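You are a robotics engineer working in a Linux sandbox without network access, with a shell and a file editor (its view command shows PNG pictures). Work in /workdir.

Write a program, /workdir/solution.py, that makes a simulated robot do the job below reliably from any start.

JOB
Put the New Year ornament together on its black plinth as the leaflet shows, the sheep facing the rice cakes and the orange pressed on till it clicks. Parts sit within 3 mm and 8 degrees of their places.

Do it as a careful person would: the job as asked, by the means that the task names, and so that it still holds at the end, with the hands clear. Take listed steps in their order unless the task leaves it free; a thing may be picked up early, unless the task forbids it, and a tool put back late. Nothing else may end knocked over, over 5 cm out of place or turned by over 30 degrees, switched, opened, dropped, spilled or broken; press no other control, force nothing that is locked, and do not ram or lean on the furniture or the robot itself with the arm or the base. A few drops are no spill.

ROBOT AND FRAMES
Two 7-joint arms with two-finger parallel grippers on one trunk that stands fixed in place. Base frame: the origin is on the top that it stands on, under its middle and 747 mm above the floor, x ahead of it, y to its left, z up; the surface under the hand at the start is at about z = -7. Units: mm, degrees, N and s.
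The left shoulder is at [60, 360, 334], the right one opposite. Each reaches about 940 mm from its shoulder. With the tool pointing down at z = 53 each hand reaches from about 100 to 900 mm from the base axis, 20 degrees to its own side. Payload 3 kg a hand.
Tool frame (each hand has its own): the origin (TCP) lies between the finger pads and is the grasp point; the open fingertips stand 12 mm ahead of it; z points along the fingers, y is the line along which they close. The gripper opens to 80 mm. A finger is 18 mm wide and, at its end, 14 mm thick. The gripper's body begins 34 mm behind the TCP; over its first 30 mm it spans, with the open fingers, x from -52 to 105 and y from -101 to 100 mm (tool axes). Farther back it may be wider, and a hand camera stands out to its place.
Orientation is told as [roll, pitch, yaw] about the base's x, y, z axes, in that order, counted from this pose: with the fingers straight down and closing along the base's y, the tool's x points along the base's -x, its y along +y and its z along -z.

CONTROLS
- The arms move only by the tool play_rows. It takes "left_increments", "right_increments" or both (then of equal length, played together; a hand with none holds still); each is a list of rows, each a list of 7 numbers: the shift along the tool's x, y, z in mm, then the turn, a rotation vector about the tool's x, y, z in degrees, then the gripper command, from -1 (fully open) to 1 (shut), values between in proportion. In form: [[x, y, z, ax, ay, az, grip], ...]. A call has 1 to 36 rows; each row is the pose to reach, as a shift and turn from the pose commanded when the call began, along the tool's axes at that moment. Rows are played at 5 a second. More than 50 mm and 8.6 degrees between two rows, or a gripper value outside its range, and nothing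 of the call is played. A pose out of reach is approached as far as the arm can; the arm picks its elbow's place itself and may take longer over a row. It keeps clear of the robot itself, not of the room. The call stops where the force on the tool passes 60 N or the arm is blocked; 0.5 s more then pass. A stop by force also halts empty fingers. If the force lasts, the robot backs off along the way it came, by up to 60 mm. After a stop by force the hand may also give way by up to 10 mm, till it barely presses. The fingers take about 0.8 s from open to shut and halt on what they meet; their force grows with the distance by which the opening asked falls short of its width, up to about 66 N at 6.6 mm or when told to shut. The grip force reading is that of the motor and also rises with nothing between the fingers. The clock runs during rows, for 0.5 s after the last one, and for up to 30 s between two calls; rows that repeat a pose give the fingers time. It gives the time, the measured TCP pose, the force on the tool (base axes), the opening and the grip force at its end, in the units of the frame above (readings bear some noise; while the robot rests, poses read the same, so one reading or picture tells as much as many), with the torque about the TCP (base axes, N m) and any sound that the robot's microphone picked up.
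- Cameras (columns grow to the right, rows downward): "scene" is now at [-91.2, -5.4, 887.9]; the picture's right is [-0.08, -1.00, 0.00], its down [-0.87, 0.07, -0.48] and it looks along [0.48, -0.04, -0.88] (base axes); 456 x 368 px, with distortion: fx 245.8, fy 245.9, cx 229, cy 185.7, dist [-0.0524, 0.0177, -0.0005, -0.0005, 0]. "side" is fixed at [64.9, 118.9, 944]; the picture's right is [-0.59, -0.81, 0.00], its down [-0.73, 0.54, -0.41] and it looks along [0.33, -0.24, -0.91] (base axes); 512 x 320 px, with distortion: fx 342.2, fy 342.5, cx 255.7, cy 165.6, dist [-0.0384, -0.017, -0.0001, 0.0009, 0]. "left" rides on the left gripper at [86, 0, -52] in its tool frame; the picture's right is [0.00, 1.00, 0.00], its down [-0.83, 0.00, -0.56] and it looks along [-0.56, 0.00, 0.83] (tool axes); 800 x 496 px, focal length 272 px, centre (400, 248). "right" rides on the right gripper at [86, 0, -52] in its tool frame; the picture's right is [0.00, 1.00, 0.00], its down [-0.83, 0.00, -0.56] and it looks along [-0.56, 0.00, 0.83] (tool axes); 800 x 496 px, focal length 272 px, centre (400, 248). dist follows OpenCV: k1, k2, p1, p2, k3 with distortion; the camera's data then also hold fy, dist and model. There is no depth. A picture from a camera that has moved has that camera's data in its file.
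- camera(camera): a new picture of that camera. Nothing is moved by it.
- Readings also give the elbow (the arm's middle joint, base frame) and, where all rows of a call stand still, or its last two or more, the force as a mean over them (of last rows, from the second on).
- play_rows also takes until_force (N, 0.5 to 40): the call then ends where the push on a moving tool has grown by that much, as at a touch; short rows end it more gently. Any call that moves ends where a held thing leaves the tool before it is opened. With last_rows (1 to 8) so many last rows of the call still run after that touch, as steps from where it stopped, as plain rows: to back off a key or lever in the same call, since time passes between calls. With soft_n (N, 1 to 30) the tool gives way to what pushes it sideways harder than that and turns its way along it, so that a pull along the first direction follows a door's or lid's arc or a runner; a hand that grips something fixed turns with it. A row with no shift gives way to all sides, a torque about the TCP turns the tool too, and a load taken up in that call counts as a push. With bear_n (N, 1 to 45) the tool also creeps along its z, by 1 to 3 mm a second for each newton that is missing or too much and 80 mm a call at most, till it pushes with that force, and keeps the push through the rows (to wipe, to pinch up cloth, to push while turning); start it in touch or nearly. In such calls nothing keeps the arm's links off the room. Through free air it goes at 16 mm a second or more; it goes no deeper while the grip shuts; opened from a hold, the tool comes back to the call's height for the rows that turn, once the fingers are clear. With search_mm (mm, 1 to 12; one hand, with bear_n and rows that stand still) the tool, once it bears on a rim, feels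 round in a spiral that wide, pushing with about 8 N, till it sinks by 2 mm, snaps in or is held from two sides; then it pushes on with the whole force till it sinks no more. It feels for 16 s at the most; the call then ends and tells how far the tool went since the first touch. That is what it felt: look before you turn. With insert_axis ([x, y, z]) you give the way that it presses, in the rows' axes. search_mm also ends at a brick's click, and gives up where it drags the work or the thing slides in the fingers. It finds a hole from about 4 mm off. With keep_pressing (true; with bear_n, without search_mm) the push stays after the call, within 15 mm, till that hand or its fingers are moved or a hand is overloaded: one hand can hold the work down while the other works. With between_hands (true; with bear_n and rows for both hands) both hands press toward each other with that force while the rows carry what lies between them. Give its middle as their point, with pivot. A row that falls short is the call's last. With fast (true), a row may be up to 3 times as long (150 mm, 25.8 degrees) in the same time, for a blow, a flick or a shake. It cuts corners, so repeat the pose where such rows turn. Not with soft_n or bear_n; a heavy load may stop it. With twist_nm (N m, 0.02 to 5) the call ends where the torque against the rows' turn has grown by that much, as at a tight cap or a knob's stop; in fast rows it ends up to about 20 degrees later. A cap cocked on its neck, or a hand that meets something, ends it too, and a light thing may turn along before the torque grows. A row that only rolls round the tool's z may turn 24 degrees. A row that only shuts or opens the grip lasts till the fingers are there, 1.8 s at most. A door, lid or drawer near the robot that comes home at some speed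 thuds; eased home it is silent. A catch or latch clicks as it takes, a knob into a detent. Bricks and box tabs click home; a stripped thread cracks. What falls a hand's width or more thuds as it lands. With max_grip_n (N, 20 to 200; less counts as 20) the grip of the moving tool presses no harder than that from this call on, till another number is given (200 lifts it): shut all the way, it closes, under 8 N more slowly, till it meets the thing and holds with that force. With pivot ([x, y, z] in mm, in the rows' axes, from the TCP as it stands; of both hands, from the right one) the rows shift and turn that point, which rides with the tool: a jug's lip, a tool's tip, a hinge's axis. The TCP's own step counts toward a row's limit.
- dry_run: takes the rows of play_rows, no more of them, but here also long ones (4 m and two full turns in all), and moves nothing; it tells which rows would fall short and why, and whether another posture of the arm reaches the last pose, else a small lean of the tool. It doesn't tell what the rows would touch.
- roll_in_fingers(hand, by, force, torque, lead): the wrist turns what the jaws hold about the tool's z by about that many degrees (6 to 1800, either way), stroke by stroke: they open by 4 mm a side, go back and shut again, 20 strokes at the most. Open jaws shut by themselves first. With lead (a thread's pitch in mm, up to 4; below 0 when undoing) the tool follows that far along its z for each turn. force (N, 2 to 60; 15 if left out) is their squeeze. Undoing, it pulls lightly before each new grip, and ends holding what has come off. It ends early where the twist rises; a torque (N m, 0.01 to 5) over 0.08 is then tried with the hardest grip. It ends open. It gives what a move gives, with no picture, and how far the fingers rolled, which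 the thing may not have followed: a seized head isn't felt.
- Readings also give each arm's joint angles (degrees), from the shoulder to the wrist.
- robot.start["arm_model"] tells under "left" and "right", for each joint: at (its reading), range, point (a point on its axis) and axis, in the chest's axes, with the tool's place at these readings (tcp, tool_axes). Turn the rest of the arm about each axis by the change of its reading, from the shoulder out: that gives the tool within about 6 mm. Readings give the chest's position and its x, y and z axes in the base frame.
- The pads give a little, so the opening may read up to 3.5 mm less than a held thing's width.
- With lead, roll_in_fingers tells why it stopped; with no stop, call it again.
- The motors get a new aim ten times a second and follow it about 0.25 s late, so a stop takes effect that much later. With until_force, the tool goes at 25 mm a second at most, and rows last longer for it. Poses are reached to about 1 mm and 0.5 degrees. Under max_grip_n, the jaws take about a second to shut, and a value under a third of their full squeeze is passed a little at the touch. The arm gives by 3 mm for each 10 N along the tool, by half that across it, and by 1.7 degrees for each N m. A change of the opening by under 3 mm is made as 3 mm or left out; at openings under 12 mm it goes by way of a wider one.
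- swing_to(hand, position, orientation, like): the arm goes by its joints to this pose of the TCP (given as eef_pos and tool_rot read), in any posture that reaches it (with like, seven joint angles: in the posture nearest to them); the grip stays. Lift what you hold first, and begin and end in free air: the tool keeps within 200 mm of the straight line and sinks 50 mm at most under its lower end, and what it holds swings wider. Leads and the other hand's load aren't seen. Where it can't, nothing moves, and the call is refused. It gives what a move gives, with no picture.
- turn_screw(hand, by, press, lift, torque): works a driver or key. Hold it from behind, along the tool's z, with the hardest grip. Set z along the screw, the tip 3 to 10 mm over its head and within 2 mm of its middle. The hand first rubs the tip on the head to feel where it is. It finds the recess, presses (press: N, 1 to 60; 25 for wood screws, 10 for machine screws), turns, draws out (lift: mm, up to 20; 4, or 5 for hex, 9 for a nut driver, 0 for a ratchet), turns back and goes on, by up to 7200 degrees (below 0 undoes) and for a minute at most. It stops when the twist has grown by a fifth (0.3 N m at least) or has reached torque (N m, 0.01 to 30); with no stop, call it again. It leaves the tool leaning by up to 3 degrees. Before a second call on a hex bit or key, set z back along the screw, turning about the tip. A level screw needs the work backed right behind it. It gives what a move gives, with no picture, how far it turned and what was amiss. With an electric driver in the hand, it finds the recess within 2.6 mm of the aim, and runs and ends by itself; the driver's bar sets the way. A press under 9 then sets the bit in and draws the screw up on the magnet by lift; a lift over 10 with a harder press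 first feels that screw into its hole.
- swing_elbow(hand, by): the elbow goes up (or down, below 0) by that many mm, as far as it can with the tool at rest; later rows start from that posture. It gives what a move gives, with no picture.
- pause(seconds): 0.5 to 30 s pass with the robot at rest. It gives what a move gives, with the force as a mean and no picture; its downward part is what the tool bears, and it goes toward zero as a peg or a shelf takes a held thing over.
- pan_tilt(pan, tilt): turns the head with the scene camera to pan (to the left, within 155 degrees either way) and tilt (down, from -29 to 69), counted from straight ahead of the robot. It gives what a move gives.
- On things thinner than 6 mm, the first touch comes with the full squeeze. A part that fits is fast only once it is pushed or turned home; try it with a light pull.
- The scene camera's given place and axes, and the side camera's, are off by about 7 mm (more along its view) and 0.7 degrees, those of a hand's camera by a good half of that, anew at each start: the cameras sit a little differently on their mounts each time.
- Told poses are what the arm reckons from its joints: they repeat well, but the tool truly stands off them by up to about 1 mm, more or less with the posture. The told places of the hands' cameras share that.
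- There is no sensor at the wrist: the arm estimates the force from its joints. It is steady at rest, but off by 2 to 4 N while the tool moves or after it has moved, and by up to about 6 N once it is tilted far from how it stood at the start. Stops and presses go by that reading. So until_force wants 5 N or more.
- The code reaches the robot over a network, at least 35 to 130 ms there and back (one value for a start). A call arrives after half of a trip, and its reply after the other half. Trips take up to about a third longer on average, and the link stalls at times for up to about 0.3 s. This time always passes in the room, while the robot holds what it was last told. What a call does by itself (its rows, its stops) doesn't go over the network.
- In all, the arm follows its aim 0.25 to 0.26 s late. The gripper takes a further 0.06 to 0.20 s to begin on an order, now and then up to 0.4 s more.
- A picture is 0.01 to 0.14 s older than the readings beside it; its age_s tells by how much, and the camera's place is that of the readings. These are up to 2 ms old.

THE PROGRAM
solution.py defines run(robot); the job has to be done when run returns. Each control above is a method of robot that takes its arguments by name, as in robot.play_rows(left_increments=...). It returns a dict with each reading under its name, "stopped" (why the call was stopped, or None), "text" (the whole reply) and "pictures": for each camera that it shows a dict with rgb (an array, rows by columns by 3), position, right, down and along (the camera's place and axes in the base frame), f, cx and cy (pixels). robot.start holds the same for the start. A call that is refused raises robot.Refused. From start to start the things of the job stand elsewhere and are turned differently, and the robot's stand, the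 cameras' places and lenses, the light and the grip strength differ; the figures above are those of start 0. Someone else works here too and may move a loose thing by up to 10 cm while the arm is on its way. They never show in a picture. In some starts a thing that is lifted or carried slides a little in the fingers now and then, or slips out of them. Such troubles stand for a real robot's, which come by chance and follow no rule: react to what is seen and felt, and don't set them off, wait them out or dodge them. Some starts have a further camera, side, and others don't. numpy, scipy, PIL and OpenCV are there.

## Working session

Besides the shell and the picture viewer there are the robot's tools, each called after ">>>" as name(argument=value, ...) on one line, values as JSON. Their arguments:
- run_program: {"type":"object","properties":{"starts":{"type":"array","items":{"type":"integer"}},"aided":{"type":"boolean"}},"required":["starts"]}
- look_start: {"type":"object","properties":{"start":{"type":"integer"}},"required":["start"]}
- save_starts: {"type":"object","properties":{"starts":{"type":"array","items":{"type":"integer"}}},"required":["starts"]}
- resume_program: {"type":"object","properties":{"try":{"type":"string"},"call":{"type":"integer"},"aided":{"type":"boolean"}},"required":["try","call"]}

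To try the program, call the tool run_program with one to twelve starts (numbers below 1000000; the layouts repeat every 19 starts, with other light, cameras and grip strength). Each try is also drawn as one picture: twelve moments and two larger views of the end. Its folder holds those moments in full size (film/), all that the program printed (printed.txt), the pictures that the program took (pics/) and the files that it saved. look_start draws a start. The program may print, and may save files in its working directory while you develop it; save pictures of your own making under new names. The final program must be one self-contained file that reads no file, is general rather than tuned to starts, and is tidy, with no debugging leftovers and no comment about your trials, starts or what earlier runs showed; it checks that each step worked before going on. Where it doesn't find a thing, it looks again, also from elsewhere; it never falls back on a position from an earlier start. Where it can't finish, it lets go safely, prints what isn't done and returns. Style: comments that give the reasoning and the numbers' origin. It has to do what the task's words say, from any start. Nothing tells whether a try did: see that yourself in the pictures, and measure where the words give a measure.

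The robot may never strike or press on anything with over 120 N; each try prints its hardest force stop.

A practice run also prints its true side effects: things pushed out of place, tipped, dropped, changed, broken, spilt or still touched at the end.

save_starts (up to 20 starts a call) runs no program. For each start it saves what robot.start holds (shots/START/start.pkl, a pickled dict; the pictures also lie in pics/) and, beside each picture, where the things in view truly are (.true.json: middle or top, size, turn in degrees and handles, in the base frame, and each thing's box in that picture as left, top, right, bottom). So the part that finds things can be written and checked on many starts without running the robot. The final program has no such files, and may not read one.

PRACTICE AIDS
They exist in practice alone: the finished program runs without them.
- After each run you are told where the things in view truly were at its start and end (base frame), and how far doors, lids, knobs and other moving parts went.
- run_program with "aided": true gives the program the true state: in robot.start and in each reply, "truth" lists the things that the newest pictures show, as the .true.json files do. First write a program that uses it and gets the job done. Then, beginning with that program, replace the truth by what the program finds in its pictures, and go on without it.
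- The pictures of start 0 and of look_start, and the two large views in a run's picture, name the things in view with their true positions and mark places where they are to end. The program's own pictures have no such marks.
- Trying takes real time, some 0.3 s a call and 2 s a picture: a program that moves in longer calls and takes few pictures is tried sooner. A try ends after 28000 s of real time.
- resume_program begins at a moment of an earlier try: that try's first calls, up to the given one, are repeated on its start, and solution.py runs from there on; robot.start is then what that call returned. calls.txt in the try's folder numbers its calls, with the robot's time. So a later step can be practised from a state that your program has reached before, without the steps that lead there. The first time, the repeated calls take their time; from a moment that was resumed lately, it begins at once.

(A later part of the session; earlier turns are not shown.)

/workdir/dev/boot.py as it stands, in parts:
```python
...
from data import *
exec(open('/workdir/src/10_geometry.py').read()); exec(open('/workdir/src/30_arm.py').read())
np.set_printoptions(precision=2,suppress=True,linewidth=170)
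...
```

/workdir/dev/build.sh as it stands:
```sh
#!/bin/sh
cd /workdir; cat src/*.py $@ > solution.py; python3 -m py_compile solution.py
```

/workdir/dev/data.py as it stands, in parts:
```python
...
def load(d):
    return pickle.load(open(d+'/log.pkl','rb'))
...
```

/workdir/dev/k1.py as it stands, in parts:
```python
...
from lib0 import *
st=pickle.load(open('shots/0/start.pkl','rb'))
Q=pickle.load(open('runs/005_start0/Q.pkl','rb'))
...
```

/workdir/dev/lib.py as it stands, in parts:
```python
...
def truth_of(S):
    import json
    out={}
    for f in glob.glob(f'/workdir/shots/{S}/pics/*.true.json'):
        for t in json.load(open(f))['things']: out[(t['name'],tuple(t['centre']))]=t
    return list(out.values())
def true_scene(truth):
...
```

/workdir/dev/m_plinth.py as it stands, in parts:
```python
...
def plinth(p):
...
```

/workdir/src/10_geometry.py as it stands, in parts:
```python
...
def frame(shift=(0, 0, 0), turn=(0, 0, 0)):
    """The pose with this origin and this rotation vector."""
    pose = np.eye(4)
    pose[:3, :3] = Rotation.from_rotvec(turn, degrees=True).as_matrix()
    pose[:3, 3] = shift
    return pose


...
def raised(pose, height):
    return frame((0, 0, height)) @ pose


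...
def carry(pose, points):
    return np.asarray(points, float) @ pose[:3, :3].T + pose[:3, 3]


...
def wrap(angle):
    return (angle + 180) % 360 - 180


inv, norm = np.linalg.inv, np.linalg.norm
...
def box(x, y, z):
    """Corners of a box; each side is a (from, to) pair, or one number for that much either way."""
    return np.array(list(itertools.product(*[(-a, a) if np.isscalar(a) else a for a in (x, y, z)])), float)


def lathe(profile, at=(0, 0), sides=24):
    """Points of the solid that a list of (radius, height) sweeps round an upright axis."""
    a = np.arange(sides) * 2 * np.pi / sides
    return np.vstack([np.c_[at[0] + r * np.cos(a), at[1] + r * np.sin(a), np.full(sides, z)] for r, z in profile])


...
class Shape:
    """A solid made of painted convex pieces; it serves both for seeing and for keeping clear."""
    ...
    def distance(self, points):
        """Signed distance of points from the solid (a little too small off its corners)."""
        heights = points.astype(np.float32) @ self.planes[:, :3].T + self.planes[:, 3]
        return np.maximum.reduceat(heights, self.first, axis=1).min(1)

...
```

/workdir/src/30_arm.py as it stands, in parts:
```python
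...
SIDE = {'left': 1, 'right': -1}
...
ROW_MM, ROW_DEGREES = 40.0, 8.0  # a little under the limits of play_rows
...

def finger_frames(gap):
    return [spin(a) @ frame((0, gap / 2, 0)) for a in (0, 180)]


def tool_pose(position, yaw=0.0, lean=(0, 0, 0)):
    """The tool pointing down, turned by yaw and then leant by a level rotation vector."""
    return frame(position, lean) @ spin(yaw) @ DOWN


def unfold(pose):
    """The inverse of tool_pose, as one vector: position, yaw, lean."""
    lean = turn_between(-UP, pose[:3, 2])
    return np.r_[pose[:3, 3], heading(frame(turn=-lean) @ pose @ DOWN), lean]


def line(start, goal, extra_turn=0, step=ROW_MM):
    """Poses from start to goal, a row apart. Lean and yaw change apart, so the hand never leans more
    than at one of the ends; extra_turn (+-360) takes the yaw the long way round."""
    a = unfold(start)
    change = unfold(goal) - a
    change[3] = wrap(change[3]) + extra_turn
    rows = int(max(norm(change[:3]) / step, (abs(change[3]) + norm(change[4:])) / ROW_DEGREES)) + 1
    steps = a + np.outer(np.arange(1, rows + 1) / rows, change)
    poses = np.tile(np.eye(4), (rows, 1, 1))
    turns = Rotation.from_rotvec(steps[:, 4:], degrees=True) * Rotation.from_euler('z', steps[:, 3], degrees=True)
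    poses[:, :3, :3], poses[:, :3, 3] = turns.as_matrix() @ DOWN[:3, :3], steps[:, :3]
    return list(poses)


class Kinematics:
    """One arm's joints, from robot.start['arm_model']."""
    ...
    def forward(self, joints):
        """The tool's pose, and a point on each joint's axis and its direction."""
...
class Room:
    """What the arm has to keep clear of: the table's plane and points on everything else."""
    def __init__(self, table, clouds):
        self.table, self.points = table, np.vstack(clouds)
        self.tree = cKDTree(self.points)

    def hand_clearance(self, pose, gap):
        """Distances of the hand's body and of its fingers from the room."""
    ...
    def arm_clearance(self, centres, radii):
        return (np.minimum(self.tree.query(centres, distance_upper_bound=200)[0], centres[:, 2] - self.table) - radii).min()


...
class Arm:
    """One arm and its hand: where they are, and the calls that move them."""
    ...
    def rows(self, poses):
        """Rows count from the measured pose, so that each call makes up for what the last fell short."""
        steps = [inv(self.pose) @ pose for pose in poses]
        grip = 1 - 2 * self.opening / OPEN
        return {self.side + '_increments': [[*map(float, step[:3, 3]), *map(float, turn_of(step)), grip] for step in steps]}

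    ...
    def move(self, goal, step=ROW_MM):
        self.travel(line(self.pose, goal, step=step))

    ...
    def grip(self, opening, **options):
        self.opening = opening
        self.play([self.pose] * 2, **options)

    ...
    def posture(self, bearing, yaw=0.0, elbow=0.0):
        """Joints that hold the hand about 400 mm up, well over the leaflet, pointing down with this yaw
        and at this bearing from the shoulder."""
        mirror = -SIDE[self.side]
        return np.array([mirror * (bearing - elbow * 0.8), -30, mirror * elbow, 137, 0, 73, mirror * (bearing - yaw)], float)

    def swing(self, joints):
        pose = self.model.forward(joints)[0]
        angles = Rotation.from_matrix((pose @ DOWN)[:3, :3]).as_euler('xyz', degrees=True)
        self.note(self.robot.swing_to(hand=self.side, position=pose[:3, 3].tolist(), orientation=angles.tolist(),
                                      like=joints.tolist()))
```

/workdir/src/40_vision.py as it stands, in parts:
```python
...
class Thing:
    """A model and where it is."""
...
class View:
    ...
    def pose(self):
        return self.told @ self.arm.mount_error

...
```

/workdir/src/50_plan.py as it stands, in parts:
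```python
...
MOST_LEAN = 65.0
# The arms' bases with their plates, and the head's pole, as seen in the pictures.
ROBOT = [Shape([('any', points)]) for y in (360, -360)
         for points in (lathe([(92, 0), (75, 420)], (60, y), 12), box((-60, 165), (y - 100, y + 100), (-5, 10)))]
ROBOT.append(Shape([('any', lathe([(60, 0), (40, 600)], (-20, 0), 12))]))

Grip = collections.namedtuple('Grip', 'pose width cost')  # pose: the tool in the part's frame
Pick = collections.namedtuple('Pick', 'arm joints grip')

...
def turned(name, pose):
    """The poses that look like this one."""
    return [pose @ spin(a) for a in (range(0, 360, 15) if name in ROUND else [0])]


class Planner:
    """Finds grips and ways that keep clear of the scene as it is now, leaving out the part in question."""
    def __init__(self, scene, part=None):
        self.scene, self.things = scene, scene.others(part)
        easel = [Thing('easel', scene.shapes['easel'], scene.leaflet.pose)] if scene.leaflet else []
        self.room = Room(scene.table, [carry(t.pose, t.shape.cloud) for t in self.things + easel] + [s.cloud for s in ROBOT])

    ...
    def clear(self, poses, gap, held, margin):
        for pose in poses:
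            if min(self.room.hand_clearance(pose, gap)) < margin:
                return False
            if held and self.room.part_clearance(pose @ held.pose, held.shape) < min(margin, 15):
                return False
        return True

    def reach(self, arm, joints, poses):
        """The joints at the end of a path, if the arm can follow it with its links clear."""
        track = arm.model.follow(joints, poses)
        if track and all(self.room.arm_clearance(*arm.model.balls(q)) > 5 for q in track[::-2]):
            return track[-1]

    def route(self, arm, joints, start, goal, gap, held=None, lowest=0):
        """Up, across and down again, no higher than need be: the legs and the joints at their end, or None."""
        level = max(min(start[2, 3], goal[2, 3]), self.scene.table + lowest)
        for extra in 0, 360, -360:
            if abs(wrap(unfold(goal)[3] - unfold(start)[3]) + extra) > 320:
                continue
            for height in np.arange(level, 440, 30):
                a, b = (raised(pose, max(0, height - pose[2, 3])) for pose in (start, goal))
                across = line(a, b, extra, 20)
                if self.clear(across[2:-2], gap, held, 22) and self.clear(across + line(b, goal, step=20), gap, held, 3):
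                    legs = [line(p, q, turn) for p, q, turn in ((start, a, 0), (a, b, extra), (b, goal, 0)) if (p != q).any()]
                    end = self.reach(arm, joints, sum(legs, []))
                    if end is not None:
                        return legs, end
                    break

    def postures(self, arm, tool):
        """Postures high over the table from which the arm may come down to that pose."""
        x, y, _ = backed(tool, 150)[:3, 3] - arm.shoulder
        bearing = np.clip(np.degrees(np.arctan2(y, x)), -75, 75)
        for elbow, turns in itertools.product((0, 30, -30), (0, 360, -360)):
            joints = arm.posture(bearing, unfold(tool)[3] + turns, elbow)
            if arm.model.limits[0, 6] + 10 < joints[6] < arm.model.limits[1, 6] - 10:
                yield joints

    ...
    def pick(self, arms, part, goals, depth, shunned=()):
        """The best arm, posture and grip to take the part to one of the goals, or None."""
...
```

View /workdir/v/a.png

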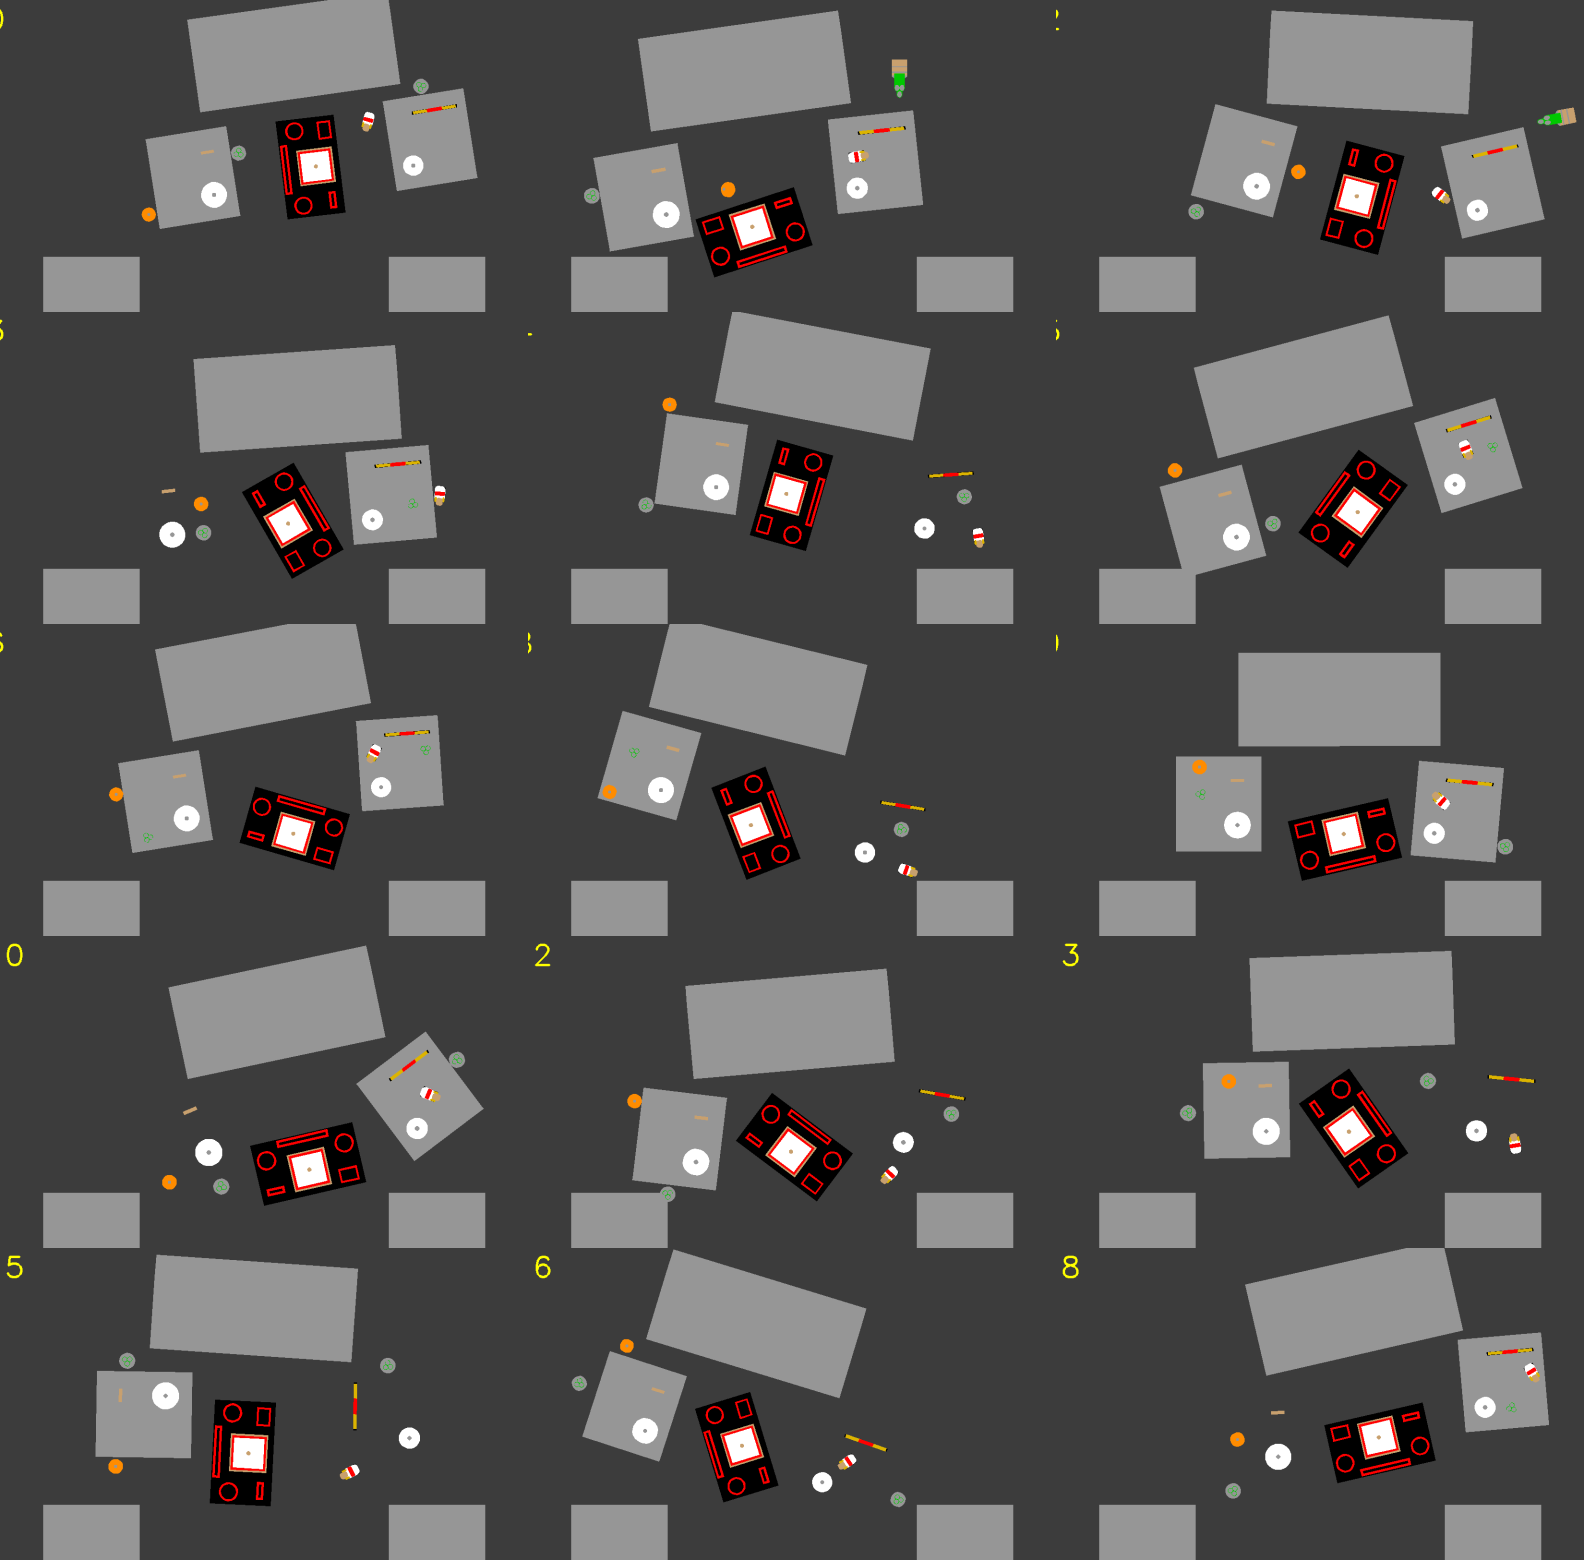

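```bash
cd /workdir && cat > /tmp/p2.py <<'E'
exec(open('/workdir/dev/lib.py').read())
C=collections.Counter()
_f=Kinematics.follow
def follow(self,joints,poses,margin=3.0):
    r=_f(self,joints,poses,margin)
    if r is None:
        q=joints
        for p in poses:
            t=_f(self,q,[p],-400)
            if t is None: C['jump q6=%d'%(round(q[5]/30)*30)]+=1; break
            q=t[0]; bad=np.flatnonzero((q<self.limits[0]+3)|(q>self.limits[1]-3))
            if len(bad): C['limit %d%s'%(bad[0]+1,'+' if q[bad[0]]>self.limits[1][bad[0]]-3 else '-')]+=1; break
    return r
Kinematics.follow=follow
_a=Room.arm_clearance
def ac(self,c,r):
    v=_a(self,c,r)
    if v<=5:
        d,i=self.tree.query(c); k=(d-r).argmin(); C['ball %d at %s'%(k,(self.points[i[k]]/100).round().astype(int))]+=1
    return v
Room.arm_clearance=ac
_c=Planner.clear
def cl(self,p,g,h,m):
    v=_c(self,p,g,h,m); C['clear%d %s'%(m,v)]+=1; return v
Planner.clear=cl
_s=Planner.stance_cost
def st_(self,t,g,ta,rise=0):
    v=_s(self,t,g,ta,rise); C[('pick ' if rise==30 else 'place ')+str(v<np.inf)]+=1; return v
Planner.stance_cost=st_
for a in sys.argv[1:]:
    S,n=map(int,a.split(':'))
    tr=truth_of(S)
    st=pickle.load(open(f'shots/{S}/start.pkl','rb')); arms=[Arm(NS(start=st),s) for s in SIDE]
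    sc=true_scene(tr); out=[]; t0=time.time()
    for k,step in enumerate(STEPS):
        c=[t for t in sc.loose if t.name==step.name]
        goal=sc.plinth.pose@frame(np.multiply(step.seat,sc.scale))
        if c:
            part=c[0]
            if k==n:
                C.clear(); pk=Planner(sc,part).pick(arms,part,turned(step.name,goal),step.depth*sc.scale); print(a,round(sc.scale,2),part.middle,pk and unfold(pk.grip.pose),dict(C),round(time.time()-t0))
            sc.loose.remove(part)
        sc.placed.append(Thing(step.name,sc.shapes[step.name],goal))
E
export OMP_NUM_THREADS=1 OPENBLAS_NUM_THREADS=1; (timeout 500 python3 /tmp/p2.py 3:7 4:7 8:7 9:7 10:7 12:7 13:7 > /tmp/o1 2>&1 & timeout 500 python3 /tmp/p2.py 9:2 10:1 10:5 16:1 16:2 1:2 2:2 >/tmp/o2 2>&1; wait; cat /tmp/o1 /tmp/o2)
```

```text
3:7 0.96 [ 317.   -366.     13.37] None {'pick True': 520, 'place False': 248, 'pick False': 400, 'place True': 12, 'clear22 True': 114, 'clear3 True': 114, 'limit 4+': 46, 'jump q6=90': 34, 'clear22 False': 174, 'limit 7-': 6, 'jump q6=30': 4, 'ball 0 at [0 0 5]': 2, 'ball 7 at [0 0 5]': 1} 12
4:7 0.95 [ 229.  -389.    22.1] None {'pick False': 446, 'pick True': 325, 'place False': 127, 'place True': 38, 'clear22 True': 252, 'clear3 True': 252, 'limit 4+': 97, 'jump q6=90': 64, 'ball 5 at [ 1 -4  3]': 4, 'clear22 False': 559, 'limit 7+': 24, 'jump q6=120': 1, 'ball 0 at [0 0 5]': 4, 'ball 9 at [0 0 6]': 1, 'limit 7-': 1, 'ball 7 at [0 0 6]': 1, 'ball 9 at [1 3 4]': 4, 'jump q6=60': 2, 'ball 5 at [0 0 6]': 1} 16
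8:7 0.94 [ 186.   -242.     18.01] None {'pick True': 366, 'place False': 166, 'pick False': 558, 'place True': 17, 'clear22 True': 69, 'clear3 True': 59, 'clear22 False': 64, 'limit 4+': 34, 'ball 0 at [0 0 6]': 5, 'ball 7 at [0 0 5]': 3, 'ball 5 at [0 0 6]': 2, 'ball 0 at [0 0 5]': 2, 'clear3 False': 10, 'ball 7 at [0 0 6]': 2, 'limit 7+': 2, 'limit 7-': 2, 'ball 5 at [0 0 5]': 2} 6
9:7 0.98 [ 333.   -251.     21.83] None {'pick True': 578, 'place False': 261, 'place True': 28, 'pick False': 346, 'clear22 True': 111, 'clear3 True': 88, 'limit 4+': 27, 'clear22 False': 246, 'limit 7-': 4, 'limit 7+': 4, 'ball 0 at [0 0 5]': 8, 'ball 7 at [0 0 5]': 4, 'ball 4 at [ 1 -3  3]': 7, 'ball 5 at [ 1 -3  3]': 3, 'ball 0 at [0 0 4]': 4, 'jump q6=90': 14, 'clear3 False': 23, 'jump q6=120': 9} 19
10:7 1.0 [ 369.  -347.    17.2] None {'pick True': 640, 'place False': 315, 'place True': 5, 'pick False': 280, 'clear22 True': 39, 'clear3 True': 39, 'clear22 False': 105, 'limit 2-': 2, 'limit 4+': 22, 'jump q6=60': 2, 'jump q6=90': 1} 13
12:7 0.97 [ 201.   -202.     13.56] None {'pick True': 434, 'place False': 193, 'pick False': 478, 'place True': 24, 'clear22 True': 258, 'clear3 True': 258, 'clear22 False': 718, 'ball 9 at [0 0 4]': 14, 'limit 7+': 18, 'ball 0 at [0 0 5]': 16, 'ball 7 at [0 0 6]': 17, 'ball 5 at [0 0 3]': 2, 'limit 4+': 106, 'jump q6=60': 5, 'limit 7-': 2, 'jump q6=90': 14, 'jump q6=120': 7} 23
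13:7 0.99 [ 268.   -406.     19.02] None {'pick True': 474, 'place False': 236, 'pick False': 454, 'place True': 1, 'clear22 True': 6, 'clear3 True': 6, 'limit 4+': 3, 'ball 5 at [ 1 -3  3]': 1, 'ball 0 at [0 0 4]': 1, 'ball 7 at [0 0 5]': 1} 6
9:2 0.98 [ 236.  -386.    35.5] None {'pick False': 438, 'pick True': 134, 'place True': 6, 'place False': 61, 'clear22 True': 29, 'clear3 True': 22, 'limit 4+': 12, 'clear22 False': 70, 'jump q6=90': 3, 'ball 5 at [ 1 -3  3]': 7, 'clear3 False': 7} 4
10:1 1.0 [178.    89.    31.23] None {'pick True': 208, 'place True': 33, 'place False': 71, 'clear22 True': 167, 'clear3 True': 135, 'ball 6 at [0 0 3]': 18, 'ball 6 at [0 0 4]': 6, 'ball 10 at [0 0 5]': 10, 'ball 10 at [0 0 4]': 13, 'clear22 False': 278, 'clear3 False': 32, 'ball 10 at [0 0 6]': 1, 'limit 4+': 67, 'pick False': 28, 'ball 1 at [0 0 6]': 2, 'ball 6 at [0 0 6]': 2, 'ball 1 at [0 0 5]': 3, 'ball 2 at [0 0 5]': 2, 'ball 6 at [0 0 5]': 6, 'ball 8 at [0 0 4]': 1, 'ball 8 at [0 0 5]': 4} 6
10:5 1.0 [187.   197.     9.05] None {'pick True': 282, 'place True': 188, 'clear22 True': 210, 'clear3 True': 160, 'ball 10 at [0 0 5]': 54, 'ball 8 at [0 0 5]': 22, 'ball 1 at [0 0 5]': 52, 'clear22 False': 288, 'clear3 False': 50, 'ball 10 at [0 0 6]': 6, 'ball 8 at [0 0 6]': 6, 'place False': 52, 'pick False': 22, 'limit 7-': 2, 'limit 4+': 18} 9
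16:1 0.93 [418.   443.    29.49] None {'pick True': 257, 'place False': 109, 'place True': 42, 'clear22 True': 278, 'clear3 True': 278, 'clear22 False': 519, 'limit 4+': 128, 'limit 7+': 4, 'jump q6=30': 9, 'jump q6=60': 21, 'jump q6=90': 39, 'jump q6=0': 2, 'limit 7-': 9, 'pick False': 27, 'jump q6=120': 2} 12
16:2 0.93 [ 176.   -221.     29.49] None {'pick False': 408, 'pick True': 148, 'place False': 60, 'place True': 14, 'clear22 True': 58, 'clear3 True': 58, 'ball 9 at [0 0 4]': 8, 'ball 5 at [0 0 4]': 3, 'limit 4+': 22, 'jump q6=0': 10, 'jump q6=30': 4, 'ball 9 at [0 0 5]': 2, 'ball 1 at [0 0 6]': 2, 'clear22 False': 191, 'limit 7-': 1, 'ball 6 at [0 0 6]': 2, 'ball 3 at [0 0 2]': 1} 5
1:2 0.99 [ 536.   -224.      6.98] None {'pick False': 126, 'pick True': 2, 'place False': 1} 2
2:2 0.98 [ 453.   -492.      2.83] None {'pick False': 118, 'pick True': 4, 'place False': 2} 1
```

```bash
cd /workdir && python3 - <<'E'
s=open('src/30_arm.py').read()
s=s.replace('''def line(start, goal, extra_turn=0, step=ROW_MM):
    """Poses from start to goal, a row apart. Lean and yaw change apart, so the hand never leans more
    than at one of the ends; extra_turn (+-360) takes the yaw the long way round."""''','''def line(start, goal, extra_turn=0, step=ROW_MM, bow=0.0):
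    """Poses from start to goal, a row apart. Lean and yaw change apart, so the hand never leans more
    than at one of the ends; extra_turn (+-360) takes the yaw the long way round, and bow bends the
    middle of the way forward."""''')
s=s.replace('''    rows = int(max(norm(change[:3]) / step, (abs(change[3]) + norm(change[4:])) / ROW_DEGREES)) + 1
    steps = a + np.outer(np.arange(1, rows + 1) / rows, change)
''','''    rows = int(max((norm(change[:3]) + 3 * bow) / step, (abs(change[3]) + norm(change[4:])) / ROW_DEGREES)) + 1
    shares = np.arange(1, rows + 1) / rows
    steps = a + np.outer(shares, change)
    steps[:, 0] += bow * np.sin(np.pi * shares)
''')
open('src/30_arm.py','w').write(s)
E
cat > dev/x_dry.py <<'E'
import pickle
def run(robot):
    arms={s:Arm(robot,s) for s in SIDE}; rng=np.random.default_rng(1); log=[]
    for a in arms.values(): a.move(raised(a.pose,370-a.pose[2,3]))
    for a in arms.values(): a.swing(a.posture(50*SIDE[a.side]))
    for a in arms.values():
        s=SIDE[a.side]
        for bearing,elbow in ((-65,0),(-65,30),(-65,-30),(-30,0)):
            a.swing(a.posture(bearing*s,bearing*s,elbow)); 
            for k in range(28):
                b=np.radians(bearing+rng.uniform(-15,15))*s; r=rng.uniform(200,780) if bearing<-40 else rng.uniform(150,330)
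                p=np.r_[a.shoulder[:2]+r*np.array([np.cos(b),np.sin(b)]),rng.uniform(20,150)]
                p[0]=max(p[0],165)
                d=rng.uniform(0,6.3); G=tool_pose(p,bearing*s+rng.uniform(-120,120),rng.choice([0,15,30,45])*np.array([np.cos(d),np.sin(d),0]))
                path=line(a.pose,G)
                o=robot.dry_run(**a.rows(path))
                log.append((a.side,a.joints.copy(),path,{k:v for k,v in o.items() if k!='pictures'}))
        a.swing(a.posture(50*s))
    pickle.dump(log,open('dry.pkl','wb'))
E
dev/build.sh dev/x_dry.py && python3 -c "import solution"
```

```text
(no output)
```

>>> run_program(starts=[0])

```text
start 0: the program ran to its end; ended at 50 s after 238 calls; force stops 0; side effects: none; picture: runs/008_start0/film.png
truly, at the start (base frame, mm): ornament plinth middle [352.0, -97.0, 42.0], turned 7.0 degrees; large rice cake middle [294.0, 104.0, 9.0], turned -81.0 degrees; small rice cake middle [355.0, -311.0, 8.0], turned -81.0 degrees; gold screen middle [472.0, -355.0, 53.0], turned -81.0 degrees; bamboo decoration middle [381.0, 53.0, 31.0], turned 26.0 degrees; bamboo decoration middle [520.0, -327.0, 31.0], turned -40.0 degrees; greeting sign middle [383.0, 118.0, 29.0], turned -81.0 degrees; clay sheep middle [446.0, -216.0, 12.0], turned -15.0 degrees; wooden orange middle [253.0, 240.0, 4.0], turned 164.0 degrees; ornament leaflet middle [593.0, -62.0, 126.0], turned -82.0 degrees; rice cake board middle [330.0, 148.0, 4.0], turned -81.0 degrees; blue t-shirt middle [415.0, 420.0, 4.0], its own corners (two of the hem, then the upper outer ends) [[530.0, 462.0, 4.0], [540.0, 396.0, 1.0], [455.0, 353.0, 2.0], [435.0, 497.0, 4.0]], the middle of its top edge [537.0, 441.0, 0.0], 27%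 lying open; gold screen board middle [409.0, -346.0, 4.0], turned -81.0 degrees; yuzu soap middle [611.0, 456.0, 12.0], turned -81.0 degrees
truly, at the end (base frame, mm): ornament plinth middle [352.0, -97.0, 42.0], turned 7.0 degrees; large rice cake middle [294.0, 104.0, 9.0], turned -81.0 degrees; small rice cake middle [355.0, -311.0, 8.0], turned -81.0 degrees; gold screen middle [472.0, -355.0, 53.0], turned -81.0 degrees; bamboo decoration middle [381.0, 53.0, 31.0], turned 26.0 degrees; bamboo decoration middle [520.0, -327.0, 31.0], turned -40.0 degrees; greeting sign middle [383.0, 118.0, 29.0], turned -81.0 degrees; clay sheep middle [446.0, -216.0, 12.0], turned -15.0 degrees; wooden orange middle [253.0, 240.0, 4.0], turned 164.0 degrees
```

```bash
cd /workdir && cat > /tmp/d.py <<'E'
exec(open('/workdir/dev/lib.py').read())
import re
log=pickle.load(open('runs/008_start0/dry.pkl','rb')); st=pickle.load(open('shots/0/start.pkl','rb')); arms={s:Arm(NS(start=st),s) for s in SIDE}
room=Room(-500,[s.cloud for s in ROBOT])
print(collections.Counter(re.sub(r'[-\d.]+','#',l[3]['text'])[:230] for l in log).most_common(8))
rows=[]
for side,q,path,o in log:
    m=arms[side].model; tr=m.follow(q,path); ok='every row' in o['text']
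    if tr is None:
        t2=m.follow(q,path,-400); rows.append((ok,'limit' if t2 else 'jump',999 if not t2 else max(x[3] for x in t2),999,0)); continue
    cl=[(room.tree.query(c)[0]-r) for c,r in map(m.balls,tr)]; cl=np.min(cl,0)
    rows.append((ok,'',round(cl.min()),round(min(min(room.hand_clearance(p,80)) for p in path)),int(cl.argmin())))
for ok in (True,False):
    print(ok,'model rejects',[(r[1],round(r[2])) for r in rows if r[0]==ok and r[1]])
    print(ok,sorted([r[2:] for r in rows if r[0]==ok and not r[1]])[:50])
E
python3 /tmp/d.py
```

```text
[('every row is in reach', 165), ('left hand would fall short: row #, #, #, #, #, # (row #: the arm would meet the other arm; short by # mm and # degrees; no clear posture reaches the last pose from here)', 3), ('left hand would fall short: row #, #, #, #, # (row #: joint #, # at its end (# is at the shoulder); short by # mm and # degrees; no clear posture reaches the last pose from here; it does with the tool turned by [#, #, #] degrees a', 3), ('right hand would fall short: row #, #, #, # (row #: the arm would meet the other arm; short by # mm and # degrees; no clear posture reaches the last pose from here; it does with the tool turned by [#, #, #] degrees about the base ', 3), ('left hand would fall short: row #, #, # (row #: the arm would meet the other arm; short by # mm and # degrees; no clear posture reaches the last pose from here; it does with the tool turned by [#, #, #] degrees about the base axes', 2), ('left hand would fall short: row #, # (row #: the arm would meet the other arm; short by # mm and # degrees; no clear posture reaches the last pose from here; it does with the tool turned by [#, #, #] degrees about the base axes)', 2), ('left hand would fall short: row #, # (row #: joint #, # at its end (#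 is at the shoulder); short by # mm and # degrees; another posture of the arm reaches the last pose)', 2), ('left hand would fall short: row #, #, #, # (row #: joint # at its end (# is at the shoulder); short by # mm and # degrees; another posture of the arm reaches the last pose)', 2)]
True model rejects [('limit', 178), ('jump', 999), ('limit', 182), ('limit', 174), ('jump', 999), ('jump', 999), ('jump', 999), ('limit', 171), ('limit', 168), ('limit', 171), ('jump', 999), ('jump', 999), ('limit', 182), ('limit', 177), ('jump', 999), ('limit', 173), ('limit', 176), ('limit', 180), ('limit', 173), ('limit', 180), ('limit', 175), ('jump', 999), ('jump', 999), ('limit', 177), ('jump', 999), ('jump', 999), ('limit', 173), ('limit', 174), ('limit', 183), ('limit', 178), ('limit', 181), ('limit', 163), ('limit', 177), ('limit', 172), ('limit', 176), ('jump', 999), ('jump', 999), ('jump', 999), ('limit', 169), ('limit', 180), ('limit', 174), ('limit', 175), ('jump', 999), ('limit', 173), ('limit', 173), ('limit', 178), ('limit', 174)]
True [(-56, 19, 0), (-50, -6, 6), (-34, 21, 0), (-33, 68, 0), (-30, 564, 0), (-29, 17, 5), (-27, 19, 5), (-25, 32, 0), (-22, 13, 5), (-22, 39, 5), (-20, 26, 5), (-19, 60, 5), (-18, 33, 6), (-18, 41, 6), (-18, 47, 5), (-18, 48, 6), (-16, 51, 5), (-15, 533, 5), (-14, 63, 5), (-14, 554, 6), (-14, 588, 5), (-13, 613, 6), (-12, 579, 5), (-11, 518, 6), (-11, 552, 6), (-11, 600, 5), (-10, 532, 0), (-9, 66, 5), (-9, 73, 6), (-8, 60, 5), (-8, 518, 0), (-8, 559, 10), (-8, 632, 5), (-7, 524, 6), (-5, 523, 6), (-5, 565, 5), (-4, 582, 5), (-4, 599, 5), (-2, 616, 6), (0, 552, 6), (2, 504, 0), (2, 594, 7), (4, 605, 9), (7, 502, 8), (9, 553, 0), (10, 523, 0), (12, 36, 5), (13, 522, 5), (23, 612, 10), (27, 57, 6)]
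False model rejects [('jump', 999), ('limit', 188), ('jump', 999), ('jump', 999), ('jump', 999), ('jump', 999), ('jump', 999), ('jump', 999), ('jump', 999), ('jump', 999), ('limit', 186), ('limit', 194), ('limit', 186), ('jump', 999), ('jump', 999), ('limit', 184), ('limit', 182), ('limit', 195), ('limit', 190), ('jump', 999), ('limit', 138), ('jump', 999), ('limit', 136), ('jump', 999), ('limit', 137), ('limit', 171), ('limit', 138), ('jump', 999), ('jump', 999), ('jump', 999), ('limit', 182), ('limit', 208), ('jump', 999), ('jump', 999), ('limit', 191), ('jump', 999), ('limit', 192), ('jump', 999), ('limit', 186), ('jump', 999), ('limit', 183), ('jump', 999), ('jump', 999), ('limit', 182), ('jump', 999)]
False [(-67, 22, 0), (-58, -35, 4), (-55, -31, 4), (-46, -27, 5), (-37, 15, 0), (-33, 5, 0), (-20, 627, 6), (-19, 16, 5), (-14, 17, 6), (-12, 12, 6), (-9, 16, 9), (-3, 17, 5), (-1, 27, 0), (35, 604, 4)]
```

```bash
cd /workdir && python3 - <<'E'
s=open('src/50_plan.py').read()
a=s.index("    def route(self"); b=s.index("    def postures(")
s=s[:a]+'''    def route(self, arm, joints, start, goal, gap, held=None, lowest=0):
        """Up, across and down again, no higher than need be: the legs and the joints at their end, or None.
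        The way across may bow forward, as the arm can't fold tightly enough to pass close by its shoulder."""
        level = max(min(start[2, 3], goal[2, 3]), self.scene.table + lowest)
        for extra, bow in itertools.product((0, 360, -360), (0, 70, 140)):
            if abs(wrap(unfold(goal)[3] - unfold(start)[3]) + extra) > 320 or bow > norm(goal[:2, 3] - start[:2, 3]) / 2:
                continue
            for height in np.arange(level, max(level, 400) + 1, 35):
                a, b = (raised(pose, max(0, height - pose[2, 3])) for pose in (start, goal))
                across = line(a, b, extra, 20, bow)
                if self.clear(across[2:-2], gap, held, 22) and self.clear(across[:2] + across[-2:] + line(b, goal, step=20), gap, held, 2):
                    legs = [line(start, a), line(a, b, extra, bow=bow), line(b, goal)]
                    legs = [leg for leg, begin in zip(legs, (start, a, b)) if not np.allclose(leg[-1], begin)]
                    end = self.reach(arm, joints, sum(legs, []))
                    if end is not None:
                        return legs, end
                    break

'''+s[b:]
s=s.replace("[carry(t.pose, t.shape.cloud) for t in self.things + easel] + [s.cloud for s in ROBOT])","[carry(t.pose, t.shape.cloud) for t in self.things + easel])")
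s=s.replace("if track and all(self.room","if track is not None and all(self.room")
s=s.replace("return track[-1]\n","return track[-1] if track else joints\n")
a=s.index("# The arms' bases"); b=s.index("Grip = ")
robot=s[a:b]; s=s[:a]+'\n'+s[b:]
open('src/50_plan.py','w').write(s)
s=open('src/30_arm.py').read()
s=s.replace('''

def finger_frames''','''# The arms' bases with their plates, and the head's pole, as seen in the pictures.
TRUNK = Shape([('white', lathe([(92, 0), (75, 420)], (60, y), 12)) for y in (360, -360)]
              + [('dark', box((-60, 162), (y - 97, y + 97), (-5, 8))) for y in (360, -360)]
              + [('dark', lathe([(60, 0), (40, 600)], (-20, 0), 12))])


def finger_frames''',1)
s=s.replace('''        self.table, self.points = table, np.vstack(clouds)
        self.tree = cKDTree(self.points)
''','''        self.table, self.points = table, np.vstack([TRUNK.cloud, *clouds])
        self.tree, self.things = cKDTree(self.points), cKDTree(self.points[len(TRUNK.cloud):])
''')
s=s.replace('''        return (np.minimum(self.tree.query(centres, distance_upper_bound=200)[0], centres[:, 2] - self.table) - radii).min()
''','''        """The balls are roomy and the robot guards itself, so they may reach 30 mm into its trunk."""
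        things = np.minimum(self.things.query(centres, distance_upper_bound=200)[0], centres[:, 2] - self.table)
        return (np.minimum(things, TRUNK.distance(centres) + 30) - radii).min()
''')
open('src/30_arm.py','w').write(s)
E
sed -i 's/d,i=self.tree.query(c)/d,i=self.tree.query(c)/' /tmp/p2.py
export OMP_NUM_THREADS=1 OPENBLAS_NUM_THREADS=1; (timeout 550 python3 /tmp/p2.py 3:7 4:7 8:7 9:7 10:7 12:7 13:7 > /tmp/o1 2>&1 & timeout 550 python3 /tmp/p2.py 9:2 10:1 10:5 16:1 16:2 >/tmp/o2 2>&1; wait; cat /tmp/o1 /tmp/o2)
```

```text
3:7 0.96 [ 317.   -366.     13.37] None {'pick True': 528, 'place False': 253, 'pick False': 392, 'place True': 11, 'clear22 True': 238, 'clear2 True': 238, 'limit 4+': 111, 'jump q6=90': 79, 'clear22 False': 532, 'ball 5 at [0 0 6]': 4, 'limit 7+': 3, 'limit 7-': 13, 'ball 6 at [0 0 2]': 1, 'jump q6=120': 6, 'limit 4-': 1} 15
4:7 0.95 [ 229.  -389.    22.1] [13.22 -0.84 30.18  2.49  4.71 45.07 -0.  ] {'pick False': 357, 'pick True': 297, 'place False': 122, 'place True': 31, 'clear22 True': 110, 'clear2 True': 110, 'limit 4+': 28, 'jump q6=90': 64, 'ball 5 at [ 1 -4  3]': 6, 'clear22 False': 89, 'ball 6 at [0 0 3]': 2, 'ball 2 at [0 0 4]': 2, 'limit 7+': 3} 6
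8:7 0.94 [ 186.   -242.     18.01] None {'pick True': 370, 'place False': 165, 'pick False': 554, 'place True': 20, 'clear22 True': 183, 'clear2 True': 167, 'clear22 False': 384, 'limit 4+': 78, 'limit 7-': 35, 'ball 0 at [0 0 5]': 11, 'ball 5 at [0 0 5]': 9, 'ball 5 at [0 0 6]': 5, 'clear2 False': 16, 'ball 7 at [0 0 6]': 2, 'limit 7+': 12, 'ball 1 at [0 0 5]': 1} 10
9:7 0.98 [ 333.   -251.     21.83] [ 9.93 -1.89 33.03  1.59 11.72 15.11 -0.  ] {'pick True': 532, 'place False': 252, 'place True': 18, 'pick False': 19, 'clear22 True': 13, 'clear2 True': 13, 'limit 4+': 7, 'clear22 False': 15, 'limit 7-': 3, 'limit 7+': 1} 13
10:7 1.0 [ 369.  -347.    17.2] [  8.    -1.9   33.77 180.    12.    -0.     0.  ] {'pick True': 564, 'place False': 285, 'place True': 2, 'pick False': 33, 'clear22 True': 20, 'clear2 True': 20, 'clear22 False': 55, 'limit 2-': 2, 'limit 4+': 10, 'jump q6=60': 1, 'jump q6=90': 2} 8
12:7 0.97 [ 201.   -202.     13.56] [13.4  -0.   30.83 -0.   -0.   45.    0.  ] {'pick True': 407, 'place False': 195, 'pick False': 209, 'place True': 13, 'clear22 True': 13, 'clear2 True': 13, 'clear22 False': 57, 'ball 9 at [0 0 4]': 2, 'limit 7+': 4, 'ball 1 at [0 0 5]': 2, 'ball 7 at [0 0 5]': 1} 10
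13:7 0.99 [ 268.   -406.     19.02] None {'pick True': 478, 'place False': 238, 'pick False': 450, 'place True': 1, 'clear22 True': 13, 'clear2 True': 13, 'limit 4+': 6, 'ball 5 at [ 1 -3  3]': 1, 'ball 0 at [0 0 5]': 1, 'ball 0 at [0 0 4]': 2, 'ball 5 at [0 0 5]': 2, 'ball 5 at [0 0 6]': 1} 5
9:2 0.98 [ 236.  -386.    35.5] None {'pick False': 436, 'pick True': 136, 'place True': 6, 'place False': 62, 'clear22 True': 57, 'clear2 True': 54, 'limit 4+': 24, 'clear22 False': 97, 'ball 5 at [ 1 -3  3]': 17, 'ball 0 at [0 0 4]': 8, 'ball 5 at [0 0 6]': 4, 'jump q6=90': 1, 'clear2 False': 3} 4
10:1 1.0 [178.    89.    31.23] [   1.3    -0.75   60.   -120.      0.     -0.      0.  ] {'pick True': 32, 'place True': 8, 'place False': 17, 'clear22 True': 2, 'clear2 True': 2} 1
10:5 1.0 [187.   197.     9.05] None {'pick True': 262, 'place True': 188, 'clear22 True': 2576, 'clear2 True': 2482, 'clear22 False': 8478, 'limit 4+': 1434, 'limit 7-': 442, 'limit 7+': 402, 'ball 6 at [0 0 5]': 56, 'ball 1 at [0 0 5]': 58, 'ball 8 at [0 0 6]': 10, 'clear2 False': 94, 'ball 6 at [0 0 6]': 16, 'ball 8 at [0 0 5]': 4, 'place False': 52, 'pick False': 20} 136
16:1 0.93 [418.   443.    29.49] [  -3.44   -2.04   55.38 -150.     15.    -25.98    0.  ] {'pick True': 132, 'place False': 69, 'place True': 33, 'clear22 True': 273, 'clear2 True': 273, 'clear22 False': 832, 'limit 4+': 149, 'limit 7+': 34, 'jump q6=30': 1, 'ball 9 at [-1  0  3]': 1, 'limit 7-': 20, 'ball 9 at [0 0 3]': 2, 'jump q6=60': 9, 'jump q6=90': 18, 'ball 5 at [0 0 2]': 2} 11
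16:2 0.93 [ 176.   -221.     29.49] [ -0.17  -2.49  56.18 -60.    12.99   7.5   -0.  ] {'pick False': 60, 'pick True': 42, 'place False': 23, 'place True': 7, 'clear22 True': 5, 'clear2 True': 5, 'clear22 False': 8, 'limit 7-': 3} 1
```

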